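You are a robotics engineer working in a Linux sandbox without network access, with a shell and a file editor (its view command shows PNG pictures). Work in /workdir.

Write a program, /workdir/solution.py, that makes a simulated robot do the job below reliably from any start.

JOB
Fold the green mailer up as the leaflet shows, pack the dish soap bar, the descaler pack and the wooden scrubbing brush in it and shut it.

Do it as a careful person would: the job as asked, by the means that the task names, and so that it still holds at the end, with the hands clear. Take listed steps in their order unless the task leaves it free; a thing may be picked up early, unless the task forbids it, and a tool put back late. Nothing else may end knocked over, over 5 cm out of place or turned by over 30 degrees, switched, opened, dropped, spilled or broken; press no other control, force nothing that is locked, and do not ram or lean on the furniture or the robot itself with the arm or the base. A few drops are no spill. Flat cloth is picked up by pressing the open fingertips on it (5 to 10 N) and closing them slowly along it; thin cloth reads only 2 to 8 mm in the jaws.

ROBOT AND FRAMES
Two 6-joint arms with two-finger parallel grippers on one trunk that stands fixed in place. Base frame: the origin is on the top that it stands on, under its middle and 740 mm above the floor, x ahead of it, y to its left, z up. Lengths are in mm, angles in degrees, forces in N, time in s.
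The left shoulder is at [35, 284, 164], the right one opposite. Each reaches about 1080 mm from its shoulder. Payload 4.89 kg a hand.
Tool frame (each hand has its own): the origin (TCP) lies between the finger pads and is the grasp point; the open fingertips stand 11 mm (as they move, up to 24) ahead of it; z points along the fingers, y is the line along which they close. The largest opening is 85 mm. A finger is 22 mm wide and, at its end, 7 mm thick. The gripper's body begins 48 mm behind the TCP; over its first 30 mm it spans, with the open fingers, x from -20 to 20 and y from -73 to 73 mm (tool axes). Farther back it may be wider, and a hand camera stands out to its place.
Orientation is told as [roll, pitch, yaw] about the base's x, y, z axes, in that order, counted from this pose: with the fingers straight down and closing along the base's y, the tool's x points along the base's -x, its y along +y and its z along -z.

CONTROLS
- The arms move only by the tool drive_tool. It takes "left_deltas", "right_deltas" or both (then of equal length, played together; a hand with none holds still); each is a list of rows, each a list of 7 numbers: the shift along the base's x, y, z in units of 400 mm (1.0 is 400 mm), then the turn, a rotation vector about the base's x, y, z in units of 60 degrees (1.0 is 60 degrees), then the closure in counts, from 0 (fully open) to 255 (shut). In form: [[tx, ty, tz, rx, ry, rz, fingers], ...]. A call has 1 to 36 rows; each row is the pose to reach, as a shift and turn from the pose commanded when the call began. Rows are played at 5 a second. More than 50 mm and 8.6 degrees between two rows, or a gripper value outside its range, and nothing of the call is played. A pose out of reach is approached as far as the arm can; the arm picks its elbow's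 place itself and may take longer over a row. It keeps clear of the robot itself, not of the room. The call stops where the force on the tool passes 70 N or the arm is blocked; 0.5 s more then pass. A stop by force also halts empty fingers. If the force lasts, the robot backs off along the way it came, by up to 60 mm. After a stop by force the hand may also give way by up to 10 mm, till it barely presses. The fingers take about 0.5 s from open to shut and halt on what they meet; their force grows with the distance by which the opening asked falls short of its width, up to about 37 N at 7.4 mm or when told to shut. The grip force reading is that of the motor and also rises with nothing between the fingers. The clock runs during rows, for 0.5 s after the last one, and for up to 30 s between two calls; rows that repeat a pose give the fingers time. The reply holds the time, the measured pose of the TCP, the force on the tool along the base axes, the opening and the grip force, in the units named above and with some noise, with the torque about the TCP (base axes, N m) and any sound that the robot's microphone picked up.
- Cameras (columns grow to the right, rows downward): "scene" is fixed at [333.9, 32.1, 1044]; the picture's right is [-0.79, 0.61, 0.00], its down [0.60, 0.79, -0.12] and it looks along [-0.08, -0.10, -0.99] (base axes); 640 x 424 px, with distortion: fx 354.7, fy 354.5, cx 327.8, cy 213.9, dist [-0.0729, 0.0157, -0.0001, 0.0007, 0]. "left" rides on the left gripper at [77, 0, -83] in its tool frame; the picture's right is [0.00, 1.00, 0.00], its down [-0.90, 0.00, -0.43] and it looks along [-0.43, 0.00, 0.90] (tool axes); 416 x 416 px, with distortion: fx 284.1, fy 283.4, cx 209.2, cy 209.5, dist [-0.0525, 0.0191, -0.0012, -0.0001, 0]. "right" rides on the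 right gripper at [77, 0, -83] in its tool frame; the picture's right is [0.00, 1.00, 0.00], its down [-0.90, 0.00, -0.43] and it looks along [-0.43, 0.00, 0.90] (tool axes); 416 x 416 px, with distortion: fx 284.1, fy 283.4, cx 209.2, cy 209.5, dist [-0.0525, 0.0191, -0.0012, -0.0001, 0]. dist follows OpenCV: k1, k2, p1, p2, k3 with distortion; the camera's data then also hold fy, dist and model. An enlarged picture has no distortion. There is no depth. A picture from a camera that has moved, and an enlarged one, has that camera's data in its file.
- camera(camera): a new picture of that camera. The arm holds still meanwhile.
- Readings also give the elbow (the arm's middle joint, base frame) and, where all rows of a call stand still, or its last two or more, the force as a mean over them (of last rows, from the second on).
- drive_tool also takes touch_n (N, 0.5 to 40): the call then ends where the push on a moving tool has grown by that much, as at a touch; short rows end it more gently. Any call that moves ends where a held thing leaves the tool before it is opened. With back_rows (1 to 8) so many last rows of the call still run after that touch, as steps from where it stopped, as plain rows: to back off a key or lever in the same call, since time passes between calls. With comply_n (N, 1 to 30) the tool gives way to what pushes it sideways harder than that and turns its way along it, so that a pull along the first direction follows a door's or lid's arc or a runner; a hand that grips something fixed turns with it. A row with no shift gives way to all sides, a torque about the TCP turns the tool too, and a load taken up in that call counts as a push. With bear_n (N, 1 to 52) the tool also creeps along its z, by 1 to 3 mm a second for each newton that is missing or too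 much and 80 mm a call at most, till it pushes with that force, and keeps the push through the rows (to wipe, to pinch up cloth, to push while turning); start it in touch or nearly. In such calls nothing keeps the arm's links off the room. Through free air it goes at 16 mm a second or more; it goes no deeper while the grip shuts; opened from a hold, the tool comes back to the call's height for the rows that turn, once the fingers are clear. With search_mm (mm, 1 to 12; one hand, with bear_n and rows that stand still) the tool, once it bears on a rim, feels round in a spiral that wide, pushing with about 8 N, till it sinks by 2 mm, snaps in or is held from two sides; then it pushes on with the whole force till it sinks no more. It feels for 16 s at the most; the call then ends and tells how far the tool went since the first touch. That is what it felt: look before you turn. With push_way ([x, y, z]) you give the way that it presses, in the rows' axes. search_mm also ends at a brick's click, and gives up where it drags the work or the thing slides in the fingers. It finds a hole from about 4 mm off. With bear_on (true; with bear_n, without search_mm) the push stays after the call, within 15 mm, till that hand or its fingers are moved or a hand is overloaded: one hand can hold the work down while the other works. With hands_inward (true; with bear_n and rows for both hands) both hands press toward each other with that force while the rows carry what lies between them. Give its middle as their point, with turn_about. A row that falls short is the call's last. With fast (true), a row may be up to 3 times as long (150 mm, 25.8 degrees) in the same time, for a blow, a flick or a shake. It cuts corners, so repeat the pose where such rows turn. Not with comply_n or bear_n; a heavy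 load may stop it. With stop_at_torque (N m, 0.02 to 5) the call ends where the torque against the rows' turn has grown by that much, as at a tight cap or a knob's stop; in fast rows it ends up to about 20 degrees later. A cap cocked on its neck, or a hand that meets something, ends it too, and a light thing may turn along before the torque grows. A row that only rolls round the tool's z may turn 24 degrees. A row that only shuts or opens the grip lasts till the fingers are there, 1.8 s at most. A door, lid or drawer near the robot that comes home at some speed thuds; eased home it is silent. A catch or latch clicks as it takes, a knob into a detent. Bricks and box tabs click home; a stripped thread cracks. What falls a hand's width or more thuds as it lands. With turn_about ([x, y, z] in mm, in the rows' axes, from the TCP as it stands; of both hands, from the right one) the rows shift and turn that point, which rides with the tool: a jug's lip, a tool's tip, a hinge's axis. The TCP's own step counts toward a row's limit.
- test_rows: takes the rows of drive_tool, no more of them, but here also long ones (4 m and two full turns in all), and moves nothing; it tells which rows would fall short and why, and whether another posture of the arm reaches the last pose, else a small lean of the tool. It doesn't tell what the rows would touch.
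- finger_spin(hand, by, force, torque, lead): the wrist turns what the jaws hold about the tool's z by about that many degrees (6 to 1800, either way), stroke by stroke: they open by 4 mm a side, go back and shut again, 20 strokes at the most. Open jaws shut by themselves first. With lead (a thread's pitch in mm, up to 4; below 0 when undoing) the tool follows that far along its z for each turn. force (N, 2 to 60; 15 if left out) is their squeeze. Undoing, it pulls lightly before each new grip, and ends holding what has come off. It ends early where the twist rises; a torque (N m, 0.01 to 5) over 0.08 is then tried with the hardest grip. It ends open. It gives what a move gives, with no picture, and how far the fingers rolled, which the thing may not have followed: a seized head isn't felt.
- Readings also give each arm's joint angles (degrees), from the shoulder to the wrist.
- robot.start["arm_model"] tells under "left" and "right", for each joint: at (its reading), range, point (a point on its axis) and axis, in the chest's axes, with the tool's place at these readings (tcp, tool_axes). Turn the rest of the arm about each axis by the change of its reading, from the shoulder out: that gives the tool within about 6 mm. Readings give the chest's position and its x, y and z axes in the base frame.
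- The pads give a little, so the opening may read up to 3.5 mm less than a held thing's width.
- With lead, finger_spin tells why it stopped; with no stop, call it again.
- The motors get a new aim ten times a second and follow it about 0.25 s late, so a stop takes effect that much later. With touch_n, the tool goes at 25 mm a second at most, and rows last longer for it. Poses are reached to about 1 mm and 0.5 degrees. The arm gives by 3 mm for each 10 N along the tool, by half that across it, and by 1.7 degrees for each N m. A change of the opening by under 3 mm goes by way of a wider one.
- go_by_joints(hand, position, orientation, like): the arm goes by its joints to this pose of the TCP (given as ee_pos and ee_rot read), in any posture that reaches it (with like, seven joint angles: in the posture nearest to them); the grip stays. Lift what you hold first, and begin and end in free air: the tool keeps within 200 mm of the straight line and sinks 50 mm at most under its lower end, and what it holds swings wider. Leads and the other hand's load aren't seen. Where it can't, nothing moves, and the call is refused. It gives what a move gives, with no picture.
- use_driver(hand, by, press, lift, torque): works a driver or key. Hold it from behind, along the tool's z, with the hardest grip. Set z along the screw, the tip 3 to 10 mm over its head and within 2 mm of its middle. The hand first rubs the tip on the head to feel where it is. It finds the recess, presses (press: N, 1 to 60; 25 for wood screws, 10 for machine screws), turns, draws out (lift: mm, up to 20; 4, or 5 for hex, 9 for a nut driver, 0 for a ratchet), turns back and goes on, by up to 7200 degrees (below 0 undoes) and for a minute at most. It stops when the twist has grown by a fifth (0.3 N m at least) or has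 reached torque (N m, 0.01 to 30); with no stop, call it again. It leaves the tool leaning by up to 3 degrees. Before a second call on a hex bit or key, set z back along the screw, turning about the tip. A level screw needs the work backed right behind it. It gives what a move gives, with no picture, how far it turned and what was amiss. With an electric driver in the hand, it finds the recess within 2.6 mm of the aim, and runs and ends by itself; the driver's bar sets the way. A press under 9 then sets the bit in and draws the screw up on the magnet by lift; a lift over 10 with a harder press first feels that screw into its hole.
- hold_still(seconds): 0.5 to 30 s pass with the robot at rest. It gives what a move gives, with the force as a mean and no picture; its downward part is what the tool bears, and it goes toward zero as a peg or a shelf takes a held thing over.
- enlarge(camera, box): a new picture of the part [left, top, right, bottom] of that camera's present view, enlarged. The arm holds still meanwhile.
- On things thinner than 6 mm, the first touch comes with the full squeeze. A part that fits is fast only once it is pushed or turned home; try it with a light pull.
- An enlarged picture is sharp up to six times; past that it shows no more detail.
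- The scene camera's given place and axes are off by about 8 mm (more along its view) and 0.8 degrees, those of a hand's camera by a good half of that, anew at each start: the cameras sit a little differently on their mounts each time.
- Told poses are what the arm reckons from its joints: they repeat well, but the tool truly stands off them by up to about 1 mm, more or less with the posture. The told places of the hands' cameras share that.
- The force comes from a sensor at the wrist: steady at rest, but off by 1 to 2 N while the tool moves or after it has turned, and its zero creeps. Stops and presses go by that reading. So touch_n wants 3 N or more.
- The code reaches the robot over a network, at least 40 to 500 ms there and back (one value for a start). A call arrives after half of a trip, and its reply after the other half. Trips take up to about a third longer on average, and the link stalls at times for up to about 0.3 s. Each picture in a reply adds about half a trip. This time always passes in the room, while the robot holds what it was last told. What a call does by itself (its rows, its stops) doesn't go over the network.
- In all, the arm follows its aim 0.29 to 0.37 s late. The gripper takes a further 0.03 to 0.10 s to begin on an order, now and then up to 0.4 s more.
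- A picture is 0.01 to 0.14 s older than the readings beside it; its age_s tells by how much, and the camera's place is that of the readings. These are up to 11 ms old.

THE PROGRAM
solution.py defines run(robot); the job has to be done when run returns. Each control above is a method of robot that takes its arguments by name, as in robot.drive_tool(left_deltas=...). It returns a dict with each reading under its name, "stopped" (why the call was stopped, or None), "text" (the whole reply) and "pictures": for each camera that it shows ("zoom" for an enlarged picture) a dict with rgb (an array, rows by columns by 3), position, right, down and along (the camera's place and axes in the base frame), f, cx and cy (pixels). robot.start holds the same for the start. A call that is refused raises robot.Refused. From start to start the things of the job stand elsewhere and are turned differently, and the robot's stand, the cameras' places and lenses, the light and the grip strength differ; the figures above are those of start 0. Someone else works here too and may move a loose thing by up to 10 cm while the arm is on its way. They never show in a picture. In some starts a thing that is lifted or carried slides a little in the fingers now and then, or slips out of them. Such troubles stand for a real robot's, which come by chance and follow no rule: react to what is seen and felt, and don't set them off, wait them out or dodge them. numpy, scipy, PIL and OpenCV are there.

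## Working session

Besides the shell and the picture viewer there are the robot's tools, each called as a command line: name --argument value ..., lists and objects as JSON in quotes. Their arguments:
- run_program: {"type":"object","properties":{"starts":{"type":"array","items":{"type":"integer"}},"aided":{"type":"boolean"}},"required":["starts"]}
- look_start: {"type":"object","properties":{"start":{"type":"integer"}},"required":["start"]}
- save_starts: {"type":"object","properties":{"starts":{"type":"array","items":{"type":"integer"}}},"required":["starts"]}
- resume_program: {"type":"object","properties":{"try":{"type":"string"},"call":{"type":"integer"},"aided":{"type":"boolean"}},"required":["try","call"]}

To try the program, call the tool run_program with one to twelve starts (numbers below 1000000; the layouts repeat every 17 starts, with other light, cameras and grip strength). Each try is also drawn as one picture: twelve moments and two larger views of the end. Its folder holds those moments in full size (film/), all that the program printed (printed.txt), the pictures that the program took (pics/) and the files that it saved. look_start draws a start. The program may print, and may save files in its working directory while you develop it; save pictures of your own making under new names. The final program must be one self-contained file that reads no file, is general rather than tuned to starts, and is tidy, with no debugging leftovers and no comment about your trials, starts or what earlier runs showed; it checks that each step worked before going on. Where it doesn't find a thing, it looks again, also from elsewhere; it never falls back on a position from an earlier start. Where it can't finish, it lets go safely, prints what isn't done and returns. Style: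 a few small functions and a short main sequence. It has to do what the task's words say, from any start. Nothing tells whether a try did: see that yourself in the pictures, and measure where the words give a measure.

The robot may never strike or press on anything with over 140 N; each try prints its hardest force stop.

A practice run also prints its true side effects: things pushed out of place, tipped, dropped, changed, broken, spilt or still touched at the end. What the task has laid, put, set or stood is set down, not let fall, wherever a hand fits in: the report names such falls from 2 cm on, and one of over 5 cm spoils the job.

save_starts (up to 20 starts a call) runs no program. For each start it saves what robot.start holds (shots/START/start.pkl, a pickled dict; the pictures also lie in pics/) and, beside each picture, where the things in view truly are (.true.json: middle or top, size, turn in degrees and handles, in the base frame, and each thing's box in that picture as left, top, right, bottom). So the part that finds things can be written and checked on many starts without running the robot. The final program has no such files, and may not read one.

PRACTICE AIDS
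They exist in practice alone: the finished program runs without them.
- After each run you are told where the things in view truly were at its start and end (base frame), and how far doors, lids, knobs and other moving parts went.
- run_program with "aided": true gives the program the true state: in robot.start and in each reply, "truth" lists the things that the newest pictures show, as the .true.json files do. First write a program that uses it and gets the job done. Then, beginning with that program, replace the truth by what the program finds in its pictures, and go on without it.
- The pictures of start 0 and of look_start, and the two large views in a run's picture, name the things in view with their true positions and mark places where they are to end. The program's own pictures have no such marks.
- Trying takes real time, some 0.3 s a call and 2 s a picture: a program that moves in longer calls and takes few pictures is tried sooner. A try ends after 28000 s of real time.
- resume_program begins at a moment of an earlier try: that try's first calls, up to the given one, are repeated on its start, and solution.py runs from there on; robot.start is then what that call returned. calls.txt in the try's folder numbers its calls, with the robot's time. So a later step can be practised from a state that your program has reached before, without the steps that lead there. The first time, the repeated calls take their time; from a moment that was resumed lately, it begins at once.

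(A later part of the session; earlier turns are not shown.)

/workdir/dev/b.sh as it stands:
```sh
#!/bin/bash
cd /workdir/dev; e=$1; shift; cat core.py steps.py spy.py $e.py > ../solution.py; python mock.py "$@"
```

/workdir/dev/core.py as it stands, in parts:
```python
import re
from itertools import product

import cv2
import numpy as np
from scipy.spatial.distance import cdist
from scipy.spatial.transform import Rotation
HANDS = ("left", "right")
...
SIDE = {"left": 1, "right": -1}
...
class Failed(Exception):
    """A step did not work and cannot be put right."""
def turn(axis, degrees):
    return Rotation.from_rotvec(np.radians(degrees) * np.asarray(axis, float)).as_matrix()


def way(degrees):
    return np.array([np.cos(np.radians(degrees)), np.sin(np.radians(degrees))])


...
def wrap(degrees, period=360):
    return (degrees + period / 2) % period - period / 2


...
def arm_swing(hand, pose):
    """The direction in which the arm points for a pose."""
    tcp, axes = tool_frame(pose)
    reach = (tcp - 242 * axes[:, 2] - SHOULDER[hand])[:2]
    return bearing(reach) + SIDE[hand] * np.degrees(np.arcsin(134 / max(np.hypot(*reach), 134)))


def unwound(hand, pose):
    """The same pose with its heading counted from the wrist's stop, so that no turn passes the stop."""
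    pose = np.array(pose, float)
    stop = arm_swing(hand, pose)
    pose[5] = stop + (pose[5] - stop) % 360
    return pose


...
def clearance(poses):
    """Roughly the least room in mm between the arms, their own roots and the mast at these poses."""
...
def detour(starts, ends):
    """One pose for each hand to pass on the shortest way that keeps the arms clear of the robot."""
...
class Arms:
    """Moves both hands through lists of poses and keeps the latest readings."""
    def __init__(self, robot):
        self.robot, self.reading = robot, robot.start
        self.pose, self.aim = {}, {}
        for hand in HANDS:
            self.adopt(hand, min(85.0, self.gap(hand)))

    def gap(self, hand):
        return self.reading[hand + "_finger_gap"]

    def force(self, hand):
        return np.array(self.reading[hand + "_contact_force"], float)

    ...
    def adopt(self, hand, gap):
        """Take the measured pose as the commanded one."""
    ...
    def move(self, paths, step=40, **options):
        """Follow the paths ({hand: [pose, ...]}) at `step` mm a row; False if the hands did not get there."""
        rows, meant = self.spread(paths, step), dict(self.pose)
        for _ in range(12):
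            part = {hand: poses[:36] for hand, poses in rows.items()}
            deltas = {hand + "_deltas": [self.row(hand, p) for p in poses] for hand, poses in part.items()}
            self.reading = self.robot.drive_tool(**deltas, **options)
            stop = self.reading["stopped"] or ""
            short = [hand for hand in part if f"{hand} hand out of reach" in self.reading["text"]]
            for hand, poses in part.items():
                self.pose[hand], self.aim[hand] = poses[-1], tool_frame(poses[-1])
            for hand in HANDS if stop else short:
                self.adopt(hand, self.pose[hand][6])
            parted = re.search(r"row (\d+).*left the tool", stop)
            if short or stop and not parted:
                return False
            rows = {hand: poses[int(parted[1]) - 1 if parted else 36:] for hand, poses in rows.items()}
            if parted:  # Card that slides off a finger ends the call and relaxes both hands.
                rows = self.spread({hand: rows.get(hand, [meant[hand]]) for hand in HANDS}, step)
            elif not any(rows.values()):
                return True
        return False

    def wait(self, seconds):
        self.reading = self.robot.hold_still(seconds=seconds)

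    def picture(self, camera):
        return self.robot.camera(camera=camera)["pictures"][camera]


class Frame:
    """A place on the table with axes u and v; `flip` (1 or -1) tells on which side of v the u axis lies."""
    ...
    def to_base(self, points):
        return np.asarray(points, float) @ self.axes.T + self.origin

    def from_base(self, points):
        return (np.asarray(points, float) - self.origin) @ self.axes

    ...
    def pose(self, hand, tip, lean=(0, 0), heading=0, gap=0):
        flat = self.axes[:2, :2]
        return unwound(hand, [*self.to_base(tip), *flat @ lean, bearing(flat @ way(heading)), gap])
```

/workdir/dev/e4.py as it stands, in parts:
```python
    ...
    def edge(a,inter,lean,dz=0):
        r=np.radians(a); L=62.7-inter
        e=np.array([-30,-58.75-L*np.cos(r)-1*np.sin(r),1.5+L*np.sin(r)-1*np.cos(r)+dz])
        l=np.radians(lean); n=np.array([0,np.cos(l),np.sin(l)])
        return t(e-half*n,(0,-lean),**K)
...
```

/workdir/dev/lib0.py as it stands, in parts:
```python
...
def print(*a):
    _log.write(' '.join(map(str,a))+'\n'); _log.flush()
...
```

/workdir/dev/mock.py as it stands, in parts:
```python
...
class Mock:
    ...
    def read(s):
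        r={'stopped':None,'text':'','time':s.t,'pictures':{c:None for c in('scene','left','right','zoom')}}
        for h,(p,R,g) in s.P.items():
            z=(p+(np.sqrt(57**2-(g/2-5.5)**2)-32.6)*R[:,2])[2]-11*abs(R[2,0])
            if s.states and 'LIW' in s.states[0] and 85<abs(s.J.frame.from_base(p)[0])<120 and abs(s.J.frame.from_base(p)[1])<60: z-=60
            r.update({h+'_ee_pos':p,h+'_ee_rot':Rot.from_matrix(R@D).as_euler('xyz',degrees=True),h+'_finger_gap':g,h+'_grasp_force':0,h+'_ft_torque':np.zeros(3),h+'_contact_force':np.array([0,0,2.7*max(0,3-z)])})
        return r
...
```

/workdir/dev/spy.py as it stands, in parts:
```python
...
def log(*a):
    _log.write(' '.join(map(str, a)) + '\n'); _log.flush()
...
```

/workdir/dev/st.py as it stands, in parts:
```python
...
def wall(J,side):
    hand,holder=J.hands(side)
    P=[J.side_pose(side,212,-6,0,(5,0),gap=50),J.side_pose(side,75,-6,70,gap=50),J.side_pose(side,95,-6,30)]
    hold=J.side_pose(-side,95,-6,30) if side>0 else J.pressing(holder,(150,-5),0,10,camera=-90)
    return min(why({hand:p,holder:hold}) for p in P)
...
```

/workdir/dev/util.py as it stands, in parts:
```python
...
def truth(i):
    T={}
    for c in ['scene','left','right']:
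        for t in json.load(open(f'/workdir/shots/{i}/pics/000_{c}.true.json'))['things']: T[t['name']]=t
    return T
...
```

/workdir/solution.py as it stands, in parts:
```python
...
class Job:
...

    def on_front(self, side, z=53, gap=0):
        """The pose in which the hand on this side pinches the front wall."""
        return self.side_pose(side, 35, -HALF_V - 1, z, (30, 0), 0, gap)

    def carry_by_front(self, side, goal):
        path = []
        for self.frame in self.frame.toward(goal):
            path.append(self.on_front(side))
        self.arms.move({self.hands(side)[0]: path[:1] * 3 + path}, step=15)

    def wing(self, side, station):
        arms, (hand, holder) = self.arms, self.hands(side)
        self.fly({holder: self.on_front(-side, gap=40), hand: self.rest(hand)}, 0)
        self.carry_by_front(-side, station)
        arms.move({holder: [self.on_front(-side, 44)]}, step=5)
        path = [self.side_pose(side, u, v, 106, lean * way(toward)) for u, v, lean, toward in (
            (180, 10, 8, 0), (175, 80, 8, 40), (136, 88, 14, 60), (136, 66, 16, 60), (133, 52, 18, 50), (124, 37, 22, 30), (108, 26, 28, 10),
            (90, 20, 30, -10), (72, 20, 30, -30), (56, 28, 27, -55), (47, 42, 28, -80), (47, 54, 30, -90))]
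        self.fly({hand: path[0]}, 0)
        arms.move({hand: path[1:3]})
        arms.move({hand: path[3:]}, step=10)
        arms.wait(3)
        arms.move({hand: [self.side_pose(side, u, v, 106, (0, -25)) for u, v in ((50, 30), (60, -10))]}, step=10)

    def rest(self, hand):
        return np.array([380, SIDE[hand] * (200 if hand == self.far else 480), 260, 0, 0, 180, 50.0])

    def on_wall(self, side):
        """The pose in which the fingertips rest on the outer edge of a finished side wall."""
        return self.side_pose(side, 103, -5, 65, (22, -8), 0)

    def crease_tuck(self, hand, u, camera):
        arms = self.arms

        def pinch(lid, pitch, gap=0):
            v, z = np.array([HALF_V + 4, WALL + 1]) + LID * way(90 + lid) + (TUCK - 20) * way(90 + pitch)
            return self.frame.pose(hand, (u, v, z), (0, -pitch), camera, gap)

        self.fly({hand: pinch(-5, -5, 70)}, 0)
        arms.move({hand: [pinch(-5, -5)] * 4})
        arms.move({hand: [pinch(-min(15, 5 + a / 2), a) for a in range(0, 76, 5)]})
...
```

View /workdir/dev/a.png

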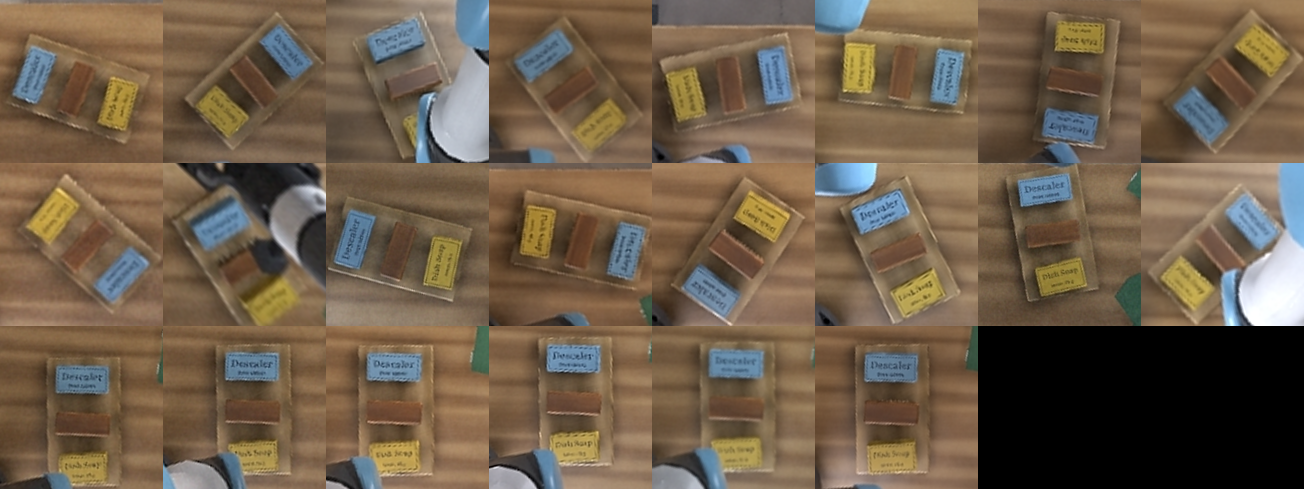

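```bash
cd /workdir/dev; cp steps.py steps_old.py; cat > sight.py <<'E'


# The mailer in its own frame: u along the front wall, v from the floor's middle toward the lid.
CARD, HALF_V, WALL, LID, TUCK = 3.0, 58.75, 62.7, 114.5, 57.0
HALF_BLANK = [(12, -121.5), (95, -121.5), (125, -118), (149.5, -104), (149.5, -62), (168, -56), (229, -53), (229, 53), (168, 56),
              (149.5, 62), (149.5, 104), (125, 118), (110, 135), (125, 151), (141, 173), (141, 210), (87.5, 229), (82.5, 236),
              (82.5, 273), (77, 287), (62, 293), (0, 293)]
GREEN = (-1, 1, 0)
FINGERS_ROW = 0.63


def lay_out(corners, z, side=1):
    """Points and outward normals along an anticlockwise line of corners, mirrored for side -1."""
    edges = []
    for a, b in zip(np.array(corners[:-1], float), corners[1:]):
        length = np.linalg.norm(b - a)
        for point in np.linspace(a, b, int(length / 6) + 2)[1:-1]:
            edges.append([[*point, z], [(b - a)[1] / length, (a - b)[0] / length, 0]])
    return np.array(edges) * [side, 1, 1]


class View:
    """A picture, reduced to how much each pixel has of one tint (weights of log red, green and blue)."""

    def __init__(self, picture, tint, mount=None):
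        self.picture, self.mount = picture, np.zeros(6) if mount is None else mount
        self.image = np.log(cv2.GaussianBlur(np.float32(picture["rgb"]), (0, 0), 0.7) + 6) @ np.float32(tint)
        if mount is not None:
            self.image = self.image[:int(FINGERS_ROW * len(self.image))]

    def pixels(self, points, mount):
        """Where base points show, given the error of the camera's mount (three shifts and three turns)."""
        pic = self.picture
        seen = ((points - pic["position"]) @ np.transpose([pic["right"], pic["down"], pic["along"]]) - mount[:3]) @ turn(mount[3:], 1)
        x, y = np.moveaxis(np.clip(seen[..., :2] / np.maximum(seen[..., 2:], 1), -1.3, 1.3), -1, 0)
        k1, k2, p1, p2, k3 = pic.get("dist", np.zeros(5))
        r = x * x + y * y
        scale = 1 + k1 * r + k2 * r ** 2 + k3 * r ** 3 + 2 * (p1 * y + p2 * x)
        return np.stack([pic.get("fy", pic["f"]) * (y * scale + p1 * r) + pic["cy"], pic["f"] * (x * scale + p2 * r) + pic["cx"]])

    def at(self, points):
        """The tint at base points; NaN where they are out of sight."""
        return map_coordinates(self.image, self.pixels(points, self.mount), order=1, cval=np.nan)

    def search(self, sides, headings, flip, cell, limits=(-9, 9)):
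        """The frame in which the weakest of these outlines has most tint inside and least outside, and that contrast."""
        grid = np.moveaxis(np.mgrid[-300:650:cell, -600:600:cell], 0, -1)
        plan = np.float32(np.clip(self.at(np.insert(grid, 2, sides[0][0, 0, 2], axis=2)), *limits))
        plan[np.isnan(plan)] = np.nanmedian(plan)
        half, best = int(max(abs(side).max() for side in sides) * 1.42 / cell) + 4, (-np.inf, None)
        for heading in headings:
            axes, scores = Frame((0, 0), heading, flip).axes, []
            for side in sides:
                kernel = np.zeros((2 * half + 1,) * 2, np.float32)
                for out in (-2, -1, 1, 2):
                    cells = np.rint((side[:, 0] / cell + out * side[:, 1]) @ axes.T).astype(int) + half
                    np.add.at(kernel, (cells[:, 0], cells[:, 1]), -np.sign(out) / 2 / len(side))
                scores.append(cv2.filter2D(plan, -1, kernel, borderType=cv2.BORDER_REPLICATE))
            _, score, _, (column, row) = cv2.minMaxLoc(np.min(scores, axis=0))
            if score > best[0]:
                best = score, Frame(grid[row, column], heading, flip)
        return best

    def edges(self, frame, outline, span):
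        """Which points of the outline show an edge nearby, its pixels, and the mm outward that a pixel stands for."""
        lines = frame.to_base(outline[:, :1] + np.linspace(-span, span, 21)[:, None] * outline[:, 1:])
        tint = self.at(lines)
        inside, outside = tint[:, :3].mean(1, keepdims=True), tint[:, -3:].mean(1, keepdims=True)
        contrast = np.nan_to_num(inside - outside + 0 * tint.sum(1, keepdims=True))
        clear = contrast[:, 0] > max(0.03, 0.4 * np.percentile(contrast, 80))
        share = np.clip((tint - outside)[clear] / contrast[clear] * 2 - 0.5, 0, 1).mean(1)
        first, last = (self.pixels(lines[clear, i], self.mount) for i in (0, -1))
        return outline[clear, 0], first + share * (last - first), 2 * span * (last - first) / ((last - first) ** 2).sum(0)


def fit(views, outline, frame, calibrate=False):
    """Refine a frame on the edges in the views; `calibrate` also corrects their camera's mount, in place."""
    def moved(x):
        return Frame(frame.origin[:2] + x[:2], frame.v_heading + x[2], frame.flip)

    def misfit(x):
        errors = [((view.pixels(moved(x).to_base(points), mount + calibrate * x[3:]) - pixels) * outward).sum(0)
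                  for view, (points, pixels, outward) in zip(views, found)]
        return np.concatenate([*errors, x[:3] / 50, (calibrate * mount + x[3:]) / [2, 2, 2, 0.2, 0.2, 0.2]])

    mount = views[0].mount
    for span in (14, 8, 5) if calibrate else (8, 5):
        found = [view.edges(frame, outline, span) for view in views]
        x = least_squares(misfit, np.zeros(9), loss="soft_l1").x
        frame = moved(x)
        mount += calibrate * x[3:]
    return frame
E
cat > steps.py <<'E'


# Where the mailer stands for each stage, as (x, y, heading of v), when it starts on the robot's right.
WALLS_AT, FAR_EARS_AT, SIDES_AT, NEAR_WING_AT, LID_AT = (255, -185, 170), (255, -170, 197), (255, -160, 213), (255, -140, 230), (230, -95, 178)
TURNING_AT = (175, -235, 90), (205, -260, 135)
FRONT_WALL, TUCK_FLAP = (-HALF_V, -90, WALL), (HALF_V + WALL + LID, 90, TUCK)

Good = namedtuple("Good", "name length width tint contrast u")
GOODS = (Good("descaler pack", 84, 42, (-1, 0, 1), 0.3, -49), Good("dish soap bar", 76, 46, (-1, 2, -1), 0.2, 47),
         Good("wooden scrubbing brush", 88, 36, (1, -1, 0), 0.04, -2))


def raised(pose, height):
    return np.r_[pose[:2], max(pose[2], height), pose[3:]]


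def lifted(pose, by):
    return pose + np.r_[0, 0, by, 0, 0, 0, 0]


def with_gap(pose, gap):
    return np.r_[pose[:6], gap]


def check(condition, trouble):
    if not condition:
        raise Failed(trouble)


class Flap:
    """The front wall or the tuck flap while its crease lies on the table, worked by one hand at `u`."""

    def __init__(self, frame, part, hand, u, camera=180):
        self.frame, self.part, self.hand, self.u, self.camera, self.length = frame, part, hand, u, camera, part[2]
        self.hinge, self.out = np.array([u, part[0], CARD / 2]), np.append(way(part[1]), 0)

    def point(self, angle, radius, under=0.0):
        cos, sin = way(angle)
        return self.hinge + self.out * (radius * cos + under * sin) + Z * (radius * sin - under * cos)

    def push(self, angle, bite, drop=0, gap=50, lean=5):
        """The outer finger's toe is `drop` mm below the point of the flap that is `bite` mm in from its edge."""
        cos, sin = way(lean)
        tip = self.point(angle, self.length - bite, CARD / 2) - drop * Z - gap / 2 * (self.out * cos - Z * sin)
        return self.frame.pose(self.hand, tip, lean * self.out[:2], self.camera, gap)

    def pinch(self, frame):
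        return frame.pose(self.hand, self.point(90, self.length - 18), (0, 0), self.camera)


class Job:
    """The near hand is the one on the mailer's side of the robot; u counts toward the far hand."""

    def __init__(self, robot):
        self.arms, self.frame = Arms(robot), Frame((0, 0), 0, 1)
        self.mounts = {hand: np.zeros(6) for hand in HANDS}
        self.creased, self.walls, self.height = set(), set(), 110
        self.far, self.near = HANDS

    def station(self, x, y, heading):
        return Frame((x, y * self.frame.flip), heading * self.frame.flip, self.frame.flip)

    def rest(self, hand):
        return np.array([380, SIDE[hand] * (200 if hand == self.far else 480), 260, 0, 0, 180, 50.0])

    def fly(self, goals, above=0, height=None):
        """Bring the hands up, over and down to `above` mm over these poses."""
        def aloft(poses):
            rise = max(0, height - min(poses[hand][2] for hand in goals))
            return {**arms.pose, **{hand: unwound(hand, raised(poses[hand], min(poses[hand][2] + rise, height + 60))) for hand in goals}}

        arms, height = self.arms, height or self.height
        starts, ends = aloft(arms.pose), aloft(goals)
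        via = detour(starts, ends)
        paths = {hand: [*np.linspace(starts[hand], via[hand], 3), *np.linspace(via[hand], ends[hand], 3)[1:], lifted(goal, above)]
                 for hand, goal in goals.items()}
        check(arms.move(paths), "a hand could not get to its place")

    def fly_alone(self, hand, goal, height=None):
        """Bring one hand to a pose and the other out of its way."""
        self.fly({**{other: self.rest(other) for other in HANDS}, hand: goal}, 0, height)

    def release(self, hand, gap=40):
        self.arms.adopt(hand, self.arms.pose[hand][6]) if False else None
        self.arms.move({hand: [with_gap(self.arms.pose[hand], gap)] * 2})

    def pinches_card(self, hand):
        return 1 < self.arms.gap(hand) < 6

    # Seeing

    def view(self, hand, target, tint, height=330, roll=180, shift=0):
        """Look down at the target with a hand's camera, from the nearest place that the arm reaches with ease."""
        def viewpoint(eye):
            heading = arm_swing(hand, np.r_[eye, height, 0, 0, 0, 85]) + roll
            lean = np.degrees(np.arctan((eye - target[:2]) / (height + 110))) - 12 * way(heading)
            return np.r_[eye - 1.7 * lean - 75 * way(heading), height, lean, heading, 85]

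        eyes = np.linspace(target[:2], (420, 0.5 * target[1]), 12) + [shift, 0]
        self.fly_alone(hand, max(map(viewpoint, eyes), key=lambda pose: min(30, clearance({hand: pose}))), min(height, self.height))
        return View(self.arms.picture(hand), tint, self.mounts[hand])

    def find_blank(self):
        outline = np.vstack([lay_out(HALF_BLANK, CARD, side) for side in (1, -1)])
        for hand in (None, *HANDS):
            view = self.view(hand, np.array([180, 190 * SIDE[hand]]), GREEN, 400) if hand else View(self.arms.picture("scene"), GREEN)
            score, found = view.search([outline], range(0, 360, 4), 1, 8, (0, 0.15))
            if score > 0.05:
                break
        check(score > 0.05, "the flat mailer is nowhere to be seen")
        middle = found.to_base((0, 50, 0))
        flip = 1 if middle[1] < 0 else -1
        self.far, self.near = HANDS[::flip]
        views = [self.view(self.far, middle, GREEN, 350, roll, shift) for roll, shift in ((90, 0), (180, 130), (270, 0))]
        score, found = max((view.search([outline], range(0, 360, 2), flip, 6, (0, 0.15)) for view in views[::2]), key=lambda best: best[0])
        check(score > 0.06, "the flat mailer is not where it seemed to be")
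        self.frame = fit(views, outline, found, calibrate=True)

    def outline(self):
        """The edges of the half-folded mailer that show from above."""
        flap, parts = [(170, -56), (229, -53), (229, 53), (170, 56)], []
        for side in (1, -1):
            if side in self.walls:
                parts += [lay_out([(12, -64), (93, -64)], 64, side), lay_out([(99.5, -58), (99.5, 45)], 64, side)]
            else:
                parts += [lay_out(line, CARD, side) for line in ((flap[:2], flap[2:]) if self.walls else (flap,))]
        return np.vstack(parts)

    def look(self):
        """Find the mailer anew; gives the view."""
        for height in (330, 420, 330):
            view = self.view(self.far, self.frame.to_base((0, -15, 0)), GREEN, height, 180 + 90 * self.frame.flip)
            score, found = view.search([self.outline()], self.frame.v_heading + np.arange(-30, 31, 2), self.frame.flip, 4, (0, 0.15))
            if score > 0.06:
                shift, self.frame = np.linalg.norm(found.origin - self.frame.origin), fit([view], self.outline(), found)
                if score > 0.09 and shift < 30:
                    return view
        raise Failed("the mailer was lost from sight")

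    def gone(self, points):
        """Look whether the card has left these places."""
        view = self.look()
        return not (view.at(self.frame.to_base(points)) > 0.1).any()

    # Front and back wall

    def pressing(self, hand, spot, toward, lean=25, camera=0):
        """The pose in which the fingertips rest on the card at `spot`, the wrist leaning `toward` degrees."""
        cos, sin = way(lean)
        return self.frame.pose(hand, [*(spot - 11 * cos * way(toward)), CARD + 11 * sin], lean * way(toward), toward + camera)

    def hold_down(self, holder, hold, others=None):
        """One hand presses the mailer to the table; the other may go to its place meanwhile."""
        goals = {holder: hold, **(others or {})}
        self.fly(goals, 10)
        before = self.arms.force(holder)[2]
        self.arms.move({hand: [lifted(pose, -15 * (hand == holder))] for hand, pose in goals.items()}, step=7)
        check(self.arms.force(holder)[2] - before > 20, "the mailer could not be held down")

    def stand_up(self, flap, holder, hold):
        """Raise a flap, at first by the friction of a finger pad on its edge, and pinch it upright."""
        arms, hand = self.arms, flap.hand
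        if flap.part in self.creased:
            self.hold_down(holder, hold, {hand: flap.push(34, -8, 15)})
        else:
            self.hold_down(holder, hold, {hand: flap.push(0, -8)})
            free = arms.force(hand)
            for _ in range(3):
                arms.move({hand: [flap.push(0, 8)]}, step=4)
                missing = 17 - (arms.force(hand) - free) @ self.frame.axes @ flap.out
                if abs(missing) < 3:
                    break
                flap.length -= np.clip(missing / 4, -3, 3)
            check(missing < 10, "the flap's edge was not felt")
            arms.move({hand: [flap.push(a, min(8, 10 - a / 14)) for a in (2, 5, 9, 14, 20, 27, 34, 42, 50, 58, 58)]})
            arms.move({hand: [flap.push(55, -6), flap.push(30, -6), flap.push(5, -6)]}, step=15)
            arms.move({hand: [flap.push(15, 4, 15), flap.push(20, 5, 15), flap.push(27, 4, 15)]}, step=6)
        scoop = [flap.push(a, max(0, 6 - a / 12), 15, 50 - (a - 25) * 0.43, 5 - (a - 25) / 13) for a in range(34, 91, 8)]
        arms.move({hand: scoop + [flap.push(90, 18, 0, gap, 0) for gap in (22, 12, 6)] + [flap.pinch(self.frame)] * 2})
        self.creased.discard(flap.part)
        check(self.pinches_card(hand), "the flap did not come up")
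        self.creased.add(flap.part)

    def bring(self):
        """Slide the blank to where both hands reach it, by whichever of its two ends points ahead."""
        lid_ahead = self.frame.axes[0, 1] > 0
        part, spots = (TUCK_FLAP, (160, 135)) if lid_ahead else (FRONT_WALL, (22, 45))
        frames = [self.frame]
        for place in (*TURNING_AT * lid_ahead, WALLS_AT):
            frames += frames[-1].toward(self.station(*place))[1:]
        plans = []
        for (hand, holder), u, camera in product(((self.near, self.far), (self.far, self.near)), (30, -30, 65, -65), (180, 0)):
            flap = Flap(self.frame, part, hand, u, camera)
            path = [flap.pinch(frame) for frame in frames]
            room = min(20, *(clearance({hand: pose}) for pose in path))
            for lean, v, toward, back in product((30, 38), spots, range(0, 181, 30), (0, 180)) if room > -10 else ():
                hold = self.pressing(holder, (u, v), -np.sign(part[1]) * toward, lean, back)
                rooms = [clearance({holder: hold, hand: pose}) for pose in (flap.push(0, -8), flap.push(90, 18, 0, 22, 0))]
                plans.append((min(room, *rooms), flap, holder, hold, path))
        check(plans, "the blank lies out of the hands' reach")
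        room, flap, holder, hold, path = max(plans, key=lambda plan: plan[0])
        self.stand_up(flap, holder, hold)
        self.fly({holder: self.rest(holder)})
        self.arms.move({flap.hand: path + path[-1:]}, step=15)
        self.arms.move({flap.hand: [Flap(frames[-1], part, flap.hand, flap.u, flap.camera).push(a, 0, 12, 50, 0) for a in (65, 50, 35)]})
        self.frame = frames[-1]
        self.look()
        check(np.linalg.norm(self.frame.origin - frames[-1].origin) < 20, "the blank did not come along")

    def front_wall(self):
        arms, hand = self.arms, self.near
        flap, aside = (Flap(self.frame, FRONT_WALL, hand, u) for u in (30, -35))
        self.stand_up(flap, self.far, self.pressing(self.far, (35, 22), 45, 30))
        over = [aside.push(a, 13, 0, 22, 0) for a in range(70, 151, 10)]
        arms.move({hand: [flap.push(90, 18, 0, 22, 0), aside.push(90, 18, 0, 22, 0)] + over[2:]}, step=20)
        arms.wait(8)
        check(arms.move({hand: over[::-1]}), "the front wall could not be bent over")

    def back_wall(self):
        """Lift the lid by its tuck flap and bend the back wall well past upright, since card springs back."""
        def carry(angle):
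            lean, length = -0.7 * max(0, angle - 100), WALL + LID + 1 + 1.5 * max(0, 1 - angle / 70)
            v, z = [HALF_V, CARD / 2] + length * way(angle) + (TUCK - 18) * way(90 - lean)
            return self.frame.pose(hand, (20, v, z), (0, lean), 180)

        arms, hand = self.arms, self.near
        self.stand_up(Flap(self.frame, TUCK_FLAP, hand, 20), self.far, self.pressing(self.far, (20, 160), -50, 32))
        self.hold_down(self.far, self.pressing(self.far, (150, 0), 0, 32))
        self.height = 250
        arms.move({hand: [carry(angle) for angle in (*range(4, 145, 4), 147, 150)]})
        arms.wait(8)
        arms.move({hand: [carry(angle) for angle in range(145, 84, -5)]})
        check(self.pinches_card(hand), "the lid slipped from the fingers")
        self.release(hand, 70)

    def slide(self, place):
        """Slide the mailer by its front wall, which also sets that wall upright again."""
        frames = self.frame.toward(self.station(*place))
        plans = [(hand, [Flap(frame, FRONT_WALL, hand, u, camera).pinch(frame) for frame in frames])
                 for hand, u, camera in product((self.near, self.far), (30, -30), (180, 0))]
        hand, path = max(plans, key=lambda plan: min(30, *(clearance({plan[0]: pose}) for pose in plan[1])))
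        self.fly_alone(hand, with_gap(path[0], 50))
        self.arms.move({hand: path[:1] * 3})
        check(self.pinches_card(hand), "the front wall does not stand")
        self.arms.move({hand: path + path[-1:] + [with_gap(path[-1], 30)] * 2}, step=15)
        self.frame = frames[-1]
        self.look()

    # Ears and side walls

    def hands(self, side):
        """The hand on this side of the mailer and the other one."""
        return (self.far, self.near)[::side]

    def side_pose(self, side, u, v, z, lean=(0, 0), heading=-90, gap=0):
        """A pose of the hand on this side, given as for the side where u is positive."""
        return self.frame.pose(self.hands(side)[0], (side * u, v, z), (side * lean[0], lean[1]), 90 + side * (heading - 90), gap)

    def ears(self, side):
        arms, (hand, holder) = self.arms, self.hands(side)
        self.slide(FAR_EARS_AT if side > 0 else SIDES_AT)
        back = [self.side_pose(side, u, v, z, lean * way(toward), max(toward, -53)) for u, v, z, lean, toward in (
            (154, 92, 17, 26, 0), (145, 80, 17, 27, 0), (142, 45, 17, 27, -10), (128, 28, 17, 24, -40), (103, 20, 17, 20, -65),
            (80, 20, 16, 20, -65), (64, 27, 13, 20, -65), (61, 36, 11, 20, -65))]
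        front = [self.side_pose(side, u, v, 13, lean * way(toward)) for u, v, lean, toward in (
            (135, -92, 18, -90), (135, -50, 18, -70), (122, -28, 18, -40), (92, -20, 15, -10), (66, -25, 10, 0), (57, -34, 8, 10))]
        self.hold_down(holder, self.pressing(holder, (-50 * side - 5, -3), 90 + 90 * side, 15, 15 * side - 10), {hand: back[0]})
        arms.move({hand: back[1:]}, step=12)
        arms.move({hand: back[:3:-1] + [self.side_pose(side, 125, 15, 17, 20 * way(-65), -53)]}, step=15)
        self.fly({hand: front[0]}, 10)
        arms.move({hand: front}, step=12)
        arms.move({hand: [self.side_pose(side, u, v, z, (8, -8)) for u, v, z in ((57, -20, 13), (60, 5, 20), (70, 10, 75))]}, step=12)
        check(self.gone([(135 * side, v, 55) for v in range(-85, -60, 3)]), "an ear still sticks out")

    def jaws(self, side, u, z, gap, lean=0):
        """The pose astride a side flap with the outer finger's toe at (u, z), leaning outward."""
        cos, sin = way(lean)
        return self.side_pose(side, u - gap / 2 * cos, 0, z + gap / 2 * sin, (lean, -7), gap=gap)

    def hold_side(self, side, others):
        """Pinch this side's wall down by the floor or, while there is no wall, its back ear."""
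        arms, hand = self.arms, self.hands(side)[0]
        if side in self.walls:
            self.fly({hand: self.jaws(side, 113, 8, 36), **others})
            arms.move({hand: [self.jaws(side, 95, 8, 0)] * 3 + [self.jaws(side, 95, -6, 0)]}, step=7)
        else:
            self.fly({hand: self.side_pose(side, 97, 36, 11, (0, -8), gap=36), **others})
            arms.move({hand: [self.side_pose(side, 95, 36, 11, (0, -8))] * 4 + [self.side_pose(side, 95, 34, 6, (0, -22))]}, step=2)
            arms.move({hand: [self.side_pose(side, 95, 34, -4, (0, -22))]}, step=4)
        check(1 < arms.gap(hand) < 13, "the mailer's side could not be gripped")

    def side_wall(self, side):
        """Tip the mailer so that the side flap lifts, stand it up, and roll it in till its tabs click home."""
        arms, (hand, holder) = self.arms, self.hands(side)
        if not self.walls:
            self.slide(SIDES_AT)
        self.hold_side(-side, {hand: self.jaws(side, 225, 135, 60, 20)})
        level, clicks = arms.pose[holder], arms.clicks
        RAISE
        arms.move({hand: [self.jaws(side, 100, 95, 50)]}, step=8)
        for a in range(20, 101, 20):
            arms.move({hand: [self.jaws(side, 98 - 32 * way(a)[1], 66 + 30 * way(a)[0], 50)]}, step=5)
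        arms.move({hand: [self.jaws(side, *at) for at in ((80, 100, 50), (125, 135, 55), (226, 135, 58), (226, 78, 58))]}, step=20)
        for at in ((109, 76, 58), (106, 58, 54), (105, 45, 50, -3), (106, 33, 46, -7), (108, 25, 40, -10), (110, 21, 35, -12),
                   (103, 18, 17, -6), (98.5, 17, 7), (98.5, 14, 7), (112, 17, 36)):
            arms.move({hand: [self.jaws(side, *at)] * 2}, step=10)
        top = self.side_pose(side, 93, 0, 66, (0, -7))
        arms.move({hand: [self.jaws(side, 112, 80, 36), lifted(top, 14), lifted(top, 6)]}, step=15)
        arms.move({hand: [lifted(top, -10)] * 3}, step=2)
        arms.move({hand: [lifted(top, 14)]}, step=10)
        arms.move({holder: [with_gap(lifted(level, 14), 30)] * 3}, step=7)
        check(arms.clicks > clicks, "the side wall's tabs did not click home")
        self.walls.add(side)
        self.look()
E
grep -n "" ../runs/022_start16/log.txt | sed -n '8,22p' | cut -c1-200;  grep -n "" ../runs/020_start16/log.txt | cut -c1-170| sed -n '1,14p'
```

```text
8:#8 t275 L e[ 1.6 0.9 -8.5] g32.8 F[-3.3 -1.6 5.3] R F[ 7.5 10.1 30.1] | RBE86
9:#9 t279 fly L e[ 2.8 0.8 -10.1] g59.7 F[-2.1 -3.7 -2.1] R F[ 6.4 11.1 30. ] | L4
10:#10 t281 raise_side L F[-1.9 -4.4 -2. ] R e[-1.4 -1.4 7.2] g9.4 F[ 5.1 8.5 23. ] | mailer[260,-168,34],122,20 RBE82 ROW5
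11:#11 t284 raise_side L e[ 1.4 0.7 -11.1] g59.7 F[-2. -3.7 -2.4] R F[ 5. 7.7 22.9] |
12:#12 t288 raise_side L e[ 1.9 1. -10.4] g60.1 F[-2.1 -3.8 -2.4] R e[-0.7 -1.7 9.4] g9.4 F[ 6.3 8.3 27.1] | mailer[258,-163,2],121,0 RIW8 ROW52 RWT9
13:#13 t290 raise_side L e[ 2.1 0.3 -10.2] g49.9 F[-1.5 -3. -1.3] R F[ 6.4 8.2 28.1] | RBE89 RFE89 RIW4 ROW86 RWT5
14:#14 t292 raise_side L e[ 3.5 0.8 -10.4] g50.7 F[ 2.7 -2.6 -0.4] R F[ 5.6 7.8 26.4] | RIW8 ROW90 RWT13
15:#15 t293 raise_side L e[ 3.3 0.2 -9.7] g50.7 F[ 2.3 -4.3 1. ] R F[ 6. 8.1 27.8] | RBE94 RFE93 RWT41
16:#16 t295 raise_side L e[ 2.6 1.1 -9.3] g50.3 F[-0.2 -4. 1.2] R F[ 5.3 6.6 26.3] | RWT69
17:#17 t296 raise_side L e[ 1.4 0.9 -9.2] g49.9 F[-1.8 -3.3 2.1] R F[ 5.6 7. 27.8] | RWT94
18:#18 t298 raise_side L e[ 1. 0.7 -8.1] g49.9 F[-3.5 -3.7 4.4] R F[ 4.7 6.8 23.3] | RBE90 RFE90 RIW27 RWT98
19:#19 t302 raise_side L e[ 1.8 0.5 -10.2] g58.1 F[-2.5 -4.1 -1.3] R F[ 5.1 6.7 24.7] | RBE84 RIW10 ROW51 RWT52
20:#20 t305 roll_side L e[ 1.9 0.2 -10.8] g58.1 F[-2.6 -4.5 -0.8] R F[ 5.4 7.3 26. ] | RBE90 RIW15 ROW90 RWT80
21:#21 t307 roll_side L e[ 1.7 0.5 -10.4] g54.2 F[-3.4 -3.9 0.2] R F[ 5.1 6.5 26.3] | RIW19 RWT97
22:#22 t309 roll_side L e[ 2. 0.3 -9.7] g50.7 F[-4. -3.4 1. ] R F[ 4.3 6. 23.1] | RIW36
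1:#1 t210 fly<hold_ear L e[ 0.1 -0. -0.7] g40.2 F[-1.9 -3.8 -1.2] R e[-0.6 -0.7 -0.7] g52.3 F[ 3.3 3.4 -0.7] | TF3
2:#2 t214 fly<hold_ear L e[-0.3 0.4 -0.2] g35.9 F[-2.6 -3.6 -1.7] R e[-0.6 -0. -0.7] g60.5 F[5.1 4.8 0.2] |
3:#3 t216 hold_ear L e[-0.1 0.5 -0.5] g2.7 F[-2.5 -4.1 -1.9] R F[5.2 5.4 0. ] | RBE89
4:#4 t218 hold_ear L e[-0.3 -0.1 1.4] g2.7 F[-2.3 -2. 3. ] R F[5. 5.2 0. ] | mailer[254,-162,2],122,1 BW86
5:#5 t220 hold_ear L e[-0.3 -0.5 10.3] g2.7 F[ 4.4 -2.1 27.1] R F[ 5. 5.3 -0.1] |
6:#6 t222 raise_side L e[-0.1 -0.5 8.2] g3.5 F[ 1.4 -6.7 21.8] R F[ 4.9 5.3 -0.2] | mailer[253,-157,33],122,19 ROW19
7:#7 t225 raise_side L F[ 1.1 -6.3 22.3] R e[-0.9 -0.9 -0.5] g60.8 F[ 3.6 5. -0.1] | LOW4 LWT2
8:#8 t228 raise_side L e[-1.3 -0.6 10.4] g3.1 F[ 2.3 -4.2 28.4] R e[-0.6 -0. -0.8] g60.8 F[ 4. 5.2 -0.8] | mailer[256,-162,4],122,1 LIW8 LOW53 LWT9 ROW3
9:#9 t231 raise_side L F[ 0.9 -4.8 28.2] R e[-0.7 -0.4 -0.4] g50.3 F[3.9 5.7 0.5] | LBE89 LFE89 LIW4 LOW88 LWT4
10:#10 t232 raise_side L F[ 1.8 -4.5 28.2] R e[-0.8 -0.5 0.1] g51.1 F[0.4 6.5 0.9] | LIW11 LOW90 LWT15
11:#11 t234 raise_side L F[ 0.4 -4.8 27.7] R e[-1.3 -0.7 0.2] g51.1 F[0.9 5.6 1.3] | LBE92 LFE92 LWT35
12:#12 t236 raise_side L F[-0.5 -4.8 28.2] R e[-1.3 -1.2 0.3] g50.7 F[2. 5. 2.1] | mailer[256,-162,2],122,0 LWT53 ROW1
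13:#13 t237 raise_side L F[ 0.2 -4.3 29. ] R e[-0.4 -0.6 0.3] g50.7 F[3.1 5.4 2.7] | LWT72
14:#14 t239 raise_side L F[ 0.5 -4.5 28.9] R e[-0.3 -0.8 0.5] g50.7 F[4.8 6.2 3.9] | LBE90 LWT90
```

```bash
cd /workdir/dev; python - <<'E'
s=open('steps.py').read()
s=s.replace("        RAISE\n","""        arms.move({holder: [level + np.r_[0, 0, 3, -20 * side * self.frame.axes[:2, 0], 0, 0]]}, step=0.5)
        arms.move({hand: [self.jaws(side, 225, 88, 60, 20), self.jaws(side, 196, 88, 60, 20)]}, step=8)
        arms.move({hand: [self.jaws(side, 155, 92, 60, 10)], holder: [level]}, step=4)
""")
s=s.replace("        self.arms.adopt(hand, self.arms.pose[hand][6]) if False else None\n","")
s=s.replace("""                parts += [lay_out(line, CARD, side) for line in ((flap[:2], flap[2:]) if self.walls else (flap,))]""","""                parts.append(lay_out([(170, -56), (229, -53), (229, 53), (170, 56)], CARD, side))""")
s=s.replace("        flap, parts = [(170, -56), (229, -53), (229, 53), (170, 56)], []\n","        parts = []\n")
s=s.replace("(-1, 0, 1), 0.3, -49","(0, -1, 1), 0.2, -49").replace("(-1, 2, -1), 0.2, 47","(0, 1, -1), 0.15, 47")
s+='''
    # Wings

    def on_front(self, side, z=53, gap=0):
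        """The pose in which the hand on this side pinches the front wall."""
        return self.side_pose(side, 35, -HALF_V - 1, z, (30, 0), 0, gap)

    def hold_front(self, side, place):
        """Slide the box to a place by its front wall and hold it down there."""
        hand, path = self.hands(side)[0], []
        self.fly_alone(hand, self.on_front(side, gap=40), 110)
        self.arms.move({hand: [self.on_front(side)] * 3})
        check(self.pinches_card(hand), "the front wall could not be gripped")
        for self.frame in self.frame.toward(self.station(*place)):
            path.append(self.on_front(side))
        self.arms.move({hand: path + [path[-1], self.on_front(side, 44)]}, step=15)

    def wing(self, side):
        arms, (hand, holder) = self.arms, self.hands(side)
        self.hold_front(-side, LID_AT if side > 0 else NEAR_WING_AT)
        path = [self.side_pose(side, u, v, 106, lean * way(toward)) for u, v, lean, toward in (
            (180, 10, 8, 0), (175, 80, 8, 40), (136, 88, 14, 60), (136, 66, 16, 60), (133, 52, 18, 50), (124, 37, 22, 30),
            (108, 26, 28, 10), (90, 20, 30, -10), (72, 20, 30, -30), (56, 28, 27, -55), (47, 42, 28, -80), (47, 54, 30, -90),
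            (50, 30, 25, -90), (60, -10, 25, -90), (150, -30, 10, -90))]
        self.fly({hand: path[0]}, 0, 110)
        arms.move({hand: path[1:3]})
        arms.move({hand: path[3:-3]}, step=10)
        arms.wait(1)
        arms.move({hand: path[-3:]}, step=15)
        arms.move({holder: [self.on_front(-side), self.on_front(-side, gap=30)]})
        check(self.gone([(125 * side, v, 135) for v in range(55, 90, 3)]), "a wing of the lid still sticks out")

    # Goods

    def spot(self, good, view):
        """The frame of a good in a view, with v along its length, or None."""
        corners = np.array([(1, -1), (1, 1), (-1, 1), (-1, -1), (1, -1)]) * [good.width / 2, good.length / 2]
        sides = [lay_out(corners[i:i + 2], 24) for i in range(4)]
        score, found = view.search(sides, range(0, 180, 6), 1, 3)
        return fit([view], np.vstack(sides), found) if score > good.contrast else None

    def find(self, good):
        for x, y, roll in ((230, 220, 180), (220, 20, 180), (140, 300, 90), (330, 300, 270), (100, -200, 180)):
            found = self.spot(good, self.view(self.far, self.station(x, y, 0).origin, good.tint, 330, roll))
            found = found and self.spot(good, self.view(self.far, found.origin, good.tint, 160, roll))
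            if found:
                return found
        raise Failed(f"the {good.name} is nowhere to be seen")

    def inside(self, found):
        return found is not None and (abs(self.frame.from_base(found.origin)[:2]) < (80, 45)).all()

    def lower(self, hand, depth):
        """Go down till something is felt and ease off; gives the pose."""
        self.arms.move({hand: [lifted(self.arms.pose[hand], -depth)]}, step=4, touch_n=4)
        return lifted(self.arms.pose[hand], 1.5)

    def holds(self, hand, good):
        return abs(self.arms.gap(hand) - good.width) < 6

    def pick(self, good, found):
        plans = [(hand, found.pose(hand, (0, 0, 40), lean * way(heading), heading, good.width + 22))
                 for hand, lean, heading in product((self.far, self.near), (10,), (90, -90))]
        hand, pose = max(plans, key=lambda plan: min(20, clearance(dict([plan]))) + 20 * (plan[0] == self.far))
        self.fly_alone(hand, pose, 85 if hand == self.far else None)
        pose = self.lower(hand, 40)
        check(pose[2] < 20, f"the fingers did not get down beside the {good.name}")
        self.arms.move({hand: [pose, with_gap(pose, good.width)] + [with_gap(pose, good.width - 14)] * 2})
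        check(self.holds(hand, good), f"the {good.name} was not gripped")
        return hand

    def pack(self, good):
        """Set a good down near the middle, where the hand has room, and push it to its place."""
        def at(u, z, gap=good.width - 14, v=2):
            return self.frame.pose(hand, (u, v, z), (0, -10), -90, gap)

        found = self.find(good)
        if self.inside(found):
            return
        arms, hand, first = self.arms, self.pick(good, found), np.clip(good.u, -20, 20)
        self.fly({hand: at(175, 50, v=-20)}, 0, 45)
        check(arms.move({hand: [at(170, 85, v=-20), at(first, 85, v=-20), at(first, 85)]}, step=30), f"the {good.name} slipped out")
        z = self.lower(hand, 82)[2]
        check(self.holds(hand, good) and z < 48, f"the {good.name} did not go into the mailer")
        arms.move({hand: [at(first, z, good.width + 5)] * 3 + [at(first, z + 28, good.width + 5)]}, step=10)
        if first != good.u and z < 14:
            back = np.sign(good.u) * (good.width / 2 + 7.5)
            start = at(first - 1.2 * back, 35, 0)
            arms.move({hand: [start, start, lifted(start, -25), at(good.u - back, 10, 0), at(first - back, 14, 0)]}, step=7)
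        arms.move({hand: [at(0, 45, arms.pose[hand][6]), at(0, 100, arms.pose[hand][6], -10)]})
        view = self.look()
        check(self.inside(self.spot(good, View(view.picture, good.tint, view.mount))), f"the {good.name} does not lie in the mailer")

    # Lid

    def crease_tuck(self):
        def pinch(lid, pitch, gap=0, radius=TUCK - 20):
            v, z = [HALF_V + 4, WALL + 1] + LID * way(90 + lid) + radius * way(90 + pitch)
            return self.side_pose(1, 25, v, z, (0, -pitch), 0, gap)

        arms, hand = self.arms, self.far
        self.hold_front(-1, LID_AT)
        arms.move({self.near: [self.on_front(-1), self.on_front(-1, gap=30)]})
        self.height = 100
        self.hold_down(self.near, self.side_pose(-1, 103, -5, 65, (22, -8), 0))
        self.height = 250
        self.fly({hand: pinch(-5, -5, 70)})
        arms.move({hand: [pinch(-5, -5)] * 4})
        check(self.pinches_card(hand), "the tuck flap could not be gripped")
        arms.move({hand: [pinch(-min(15, 5 + a / 2), a) for a in range(0, 76, 5)]})
        arms.wait(3)
        arms.move({hand: [pinch(-a / 5, a) for a in (65, 55, 45, 40)] + [pinch(-8, 40, 40)] * 3 + [pinch(-8, 40, 40, TUCK + 15)]})

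    def shut(self):
        def corner(slope):
            return [HALF_V + np.interp(slope, (75, 88), (-1, 4)), WALL + 1] + LID * way(180 - slope)

        def toes(front, gap, lean):
            return self.side_pose(1, 25, *front + gap / 2 * way(lean), (0, -lean), 0, gap)

        def astride(slope, fold, radius, gap=None):
            """One toe on the tuck flap, `radius` from its crease, and the other on the lid, which rises at `slope`."""
            lean = np.interp(slope, (30, 70), (22, 0))
            toe = corner(slope) + radius * way(180 - slope + fold) + CARD / 2 * way(90 - slope + fold)
            return toes(toe, gap or (2 + radius * way(fold)[1]) / way(slope + lean)[1], lean)

        def on_lid(slope, lean=-8):
            return toes(corner(slope) - 25 * way(180 - slope) + [0, 2] - 60 * way(lean), 60, lean)

        arms, hand = self.arms, self.far
        arms.move({hand: [raised(arms.pose[hand], 250), raised(astride(97, 25, 44, 70), 245)]})
        for at in ((97, 25, 42, 70), (95, 42, 39, 70), (88, 55, 38, 70), (83, 70, 38, 70), (80, 85, 38, 70), (78, 100, 38, 60),
                   (76, 106, 38), (70, 108, 38), (60, 108, 38), (50, 108, 37), (40, 108, 35), (30, 108, 33), (23, 107, 28), (19, 103, 22)):
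            arms.move({hand: [astride(*at)]}, step=6)
        for at in ((14, 12), (8, 0), (3,), (-2,)):
            arms.move({hand: [on_lid(*at)]}, step=5)
        arms.wait(8)
        pressed = arms.force(hand)[2]
        arms.move({hand: [on_lid(7)]}, step=4)
        arms.wait(1)
        eased = arms.force(hand)[2]
        arms.move({hand: [lifted(on_lid(7), 80)], self.near: [lifted(arms.pose[self.near], 40)]}, step=10)
        arms.wait(1)
        check(pressed - arms.force(hand)[2] < 20 and eased - arms.force(hand)[2] < 1, "the lid does not stay shut")
        check(self.gone([(u, v, 60) for u in (-40, 0, 40) for v in (-80, 80)]), "the tuck flap did not go in")
'''
open('steps.py','w').write(s)
s=open('core.py').read()
s=s.replace("import re\n","import re\nfrom collections import namedtuple\n").replace("from scipy.spatial.distance","from scipy.ndimage import map_coordinates\nfrom scipy.optimize import least_squares\nfrom scipy.spatial.distance")
s=s.replace("self.pose, self.aim = {}, {}","self.pose, self.aim, self.clicks = {}, {}, 0")
s=s.replace("""            stop = self.reading["stopped"] or ""
""","""            self.clicks += self.reading["text"].count("click")
            stop = self.reading["stopped"] or ""
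""")
open('core.py','w').write(s)
E
grep -h click ../runs/02[12]_start16/log.txt | cut -c1-250; sed -i 's/core.py steps.py/core.py sight.py steps.py/' b.sh; python -c "
import util; p=util.start(0)['pictures']; print({k:(v if k!='rgb' else v.shape) for k,v in p['left'].items()})"; cat ../runs/002_start15/pics/001_zoom.json | tr -d ' \n' | cut -c1-500
```

```text
#2 t264 seat L F[-2.2 -4.8 27.6] R e[-0.7 0. 1.3] g0.0 F[5.1 6. 2.7] | LIW98 LWT81 ['heard: click, click']
#28 t319 roll_side L e[-0.7 0.1 -7.1] g9.4 F[-10.7 -2.8 5.4] R F[ 5.8 5.5 24.4] | RIW100 RWT80 ['heard: click, click']
{'position': array([448.8, 197.4, 382.7]), 'right': array([ 0.0017,  1.    , -0.0019]), 'down': array([ 9.026e-01, -8.000e-04,  4.307e-01]), 'along': array([ 0.4307, -0.0025, -0.9026]), 'f': 284.1, 'cx': 209.2, 'cy': 209.5, 'fy': 283.4, 'dist': array([-0.0525,  0.0191, -0.0012, -0.0001,  0.    ]), 'model': 'radial', 'age_s': 0.12, 'rgb': (416, 416, 3)}
{"position":[-37.6,-71.2,1060.5],"right":[0.3374,-0.9414,0.0],"down":[-0.8991,-0.3222,-0.2964],"along":[0.279,0.1,-0.9551],"f":1069.1,"cx":162.9,"cy":487.2,"age_s":0.078}
```

```bash
cd /workdir/dev; sed -i 's/{hand: unwound(hand, raised(poses\[hand\], min(poses\[hand\]\[2\] + rise, height + 60))) for/{hand: raised(poses[hand], min(poses[hand][2] + rise, height + 60)) for/' steps.py
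cat > v1.py <<'E'
import util,time
exec(open('core.py').read()+open('sight.py').read())
outline = np.vstack([lay_out(HALF_BLANK, CARD, side) for side in (1, -1)])
for i in list(range(17))+[33,50,67,84,101]:
    p=util.start(i)['pictures']['scene']; T=util.truth(i)['green mailer']; t=time.time()
    s,f=View(p,GREEN).search([outline], range(0, 360, 4), 1, 8, (0, 0.15))
    print(i,'%.3f'%s,np.round(f.origin-T['centre'])[:2],wrap(f.v_heading-T['yaw']-90),'%.1fs'%(time.time()-t),end=' | ')
E
python v1.py
```

```text
0 0.115 [-8. 11.] -1.0 0.2s | 1 0.134 [-1. -5.] 1.0 0.2s | 2 0.076 [  2. -12.] 0.0 0.2s | 3 0.126 [-8. -4.] -1.0 0.2s | 4 0.091 [-4.  6.] 1.0 0.2s | 5 0.121 [12. -8.] -1.0 0.2s | 6 0.127 [  1. -24.] -2.0 0.2s | 7 0.133 [ -2. -19.] 0.0 0.2s | 8 0.135 [-6. -9.] 0.0 0.2s | 9 0.088 [-45.  -5.] 2.0 0.2s | 10 0.133 [ 0. 19.] 2.0 0.2s | 11 0.136 [  8. -22.] -1.0 0.2s | 12 0.122 [-14.  -7.] 2.0 0.2s | 13 0.135 [-19.  -1.] 0.0 0.2s | 14 0.140 [21. 17.] -1.0 0.2s | 15 0.108 [-14.   5.] 0.0 0.2s | 16 0.135 [-29.   0.] 1.0 0.2s | 33 0.139 [ -5. -16.] 1.0 0.2s | 50 0.139 [-5. 24.] 1.0 0.2s | 67 0.137 [11.  0.] 1.0 0.2s | 84 0.134 [-5.  0.] 1.0 0.2s | 101 0.132 [-5. 16.] 1.0 0.2s | 
```

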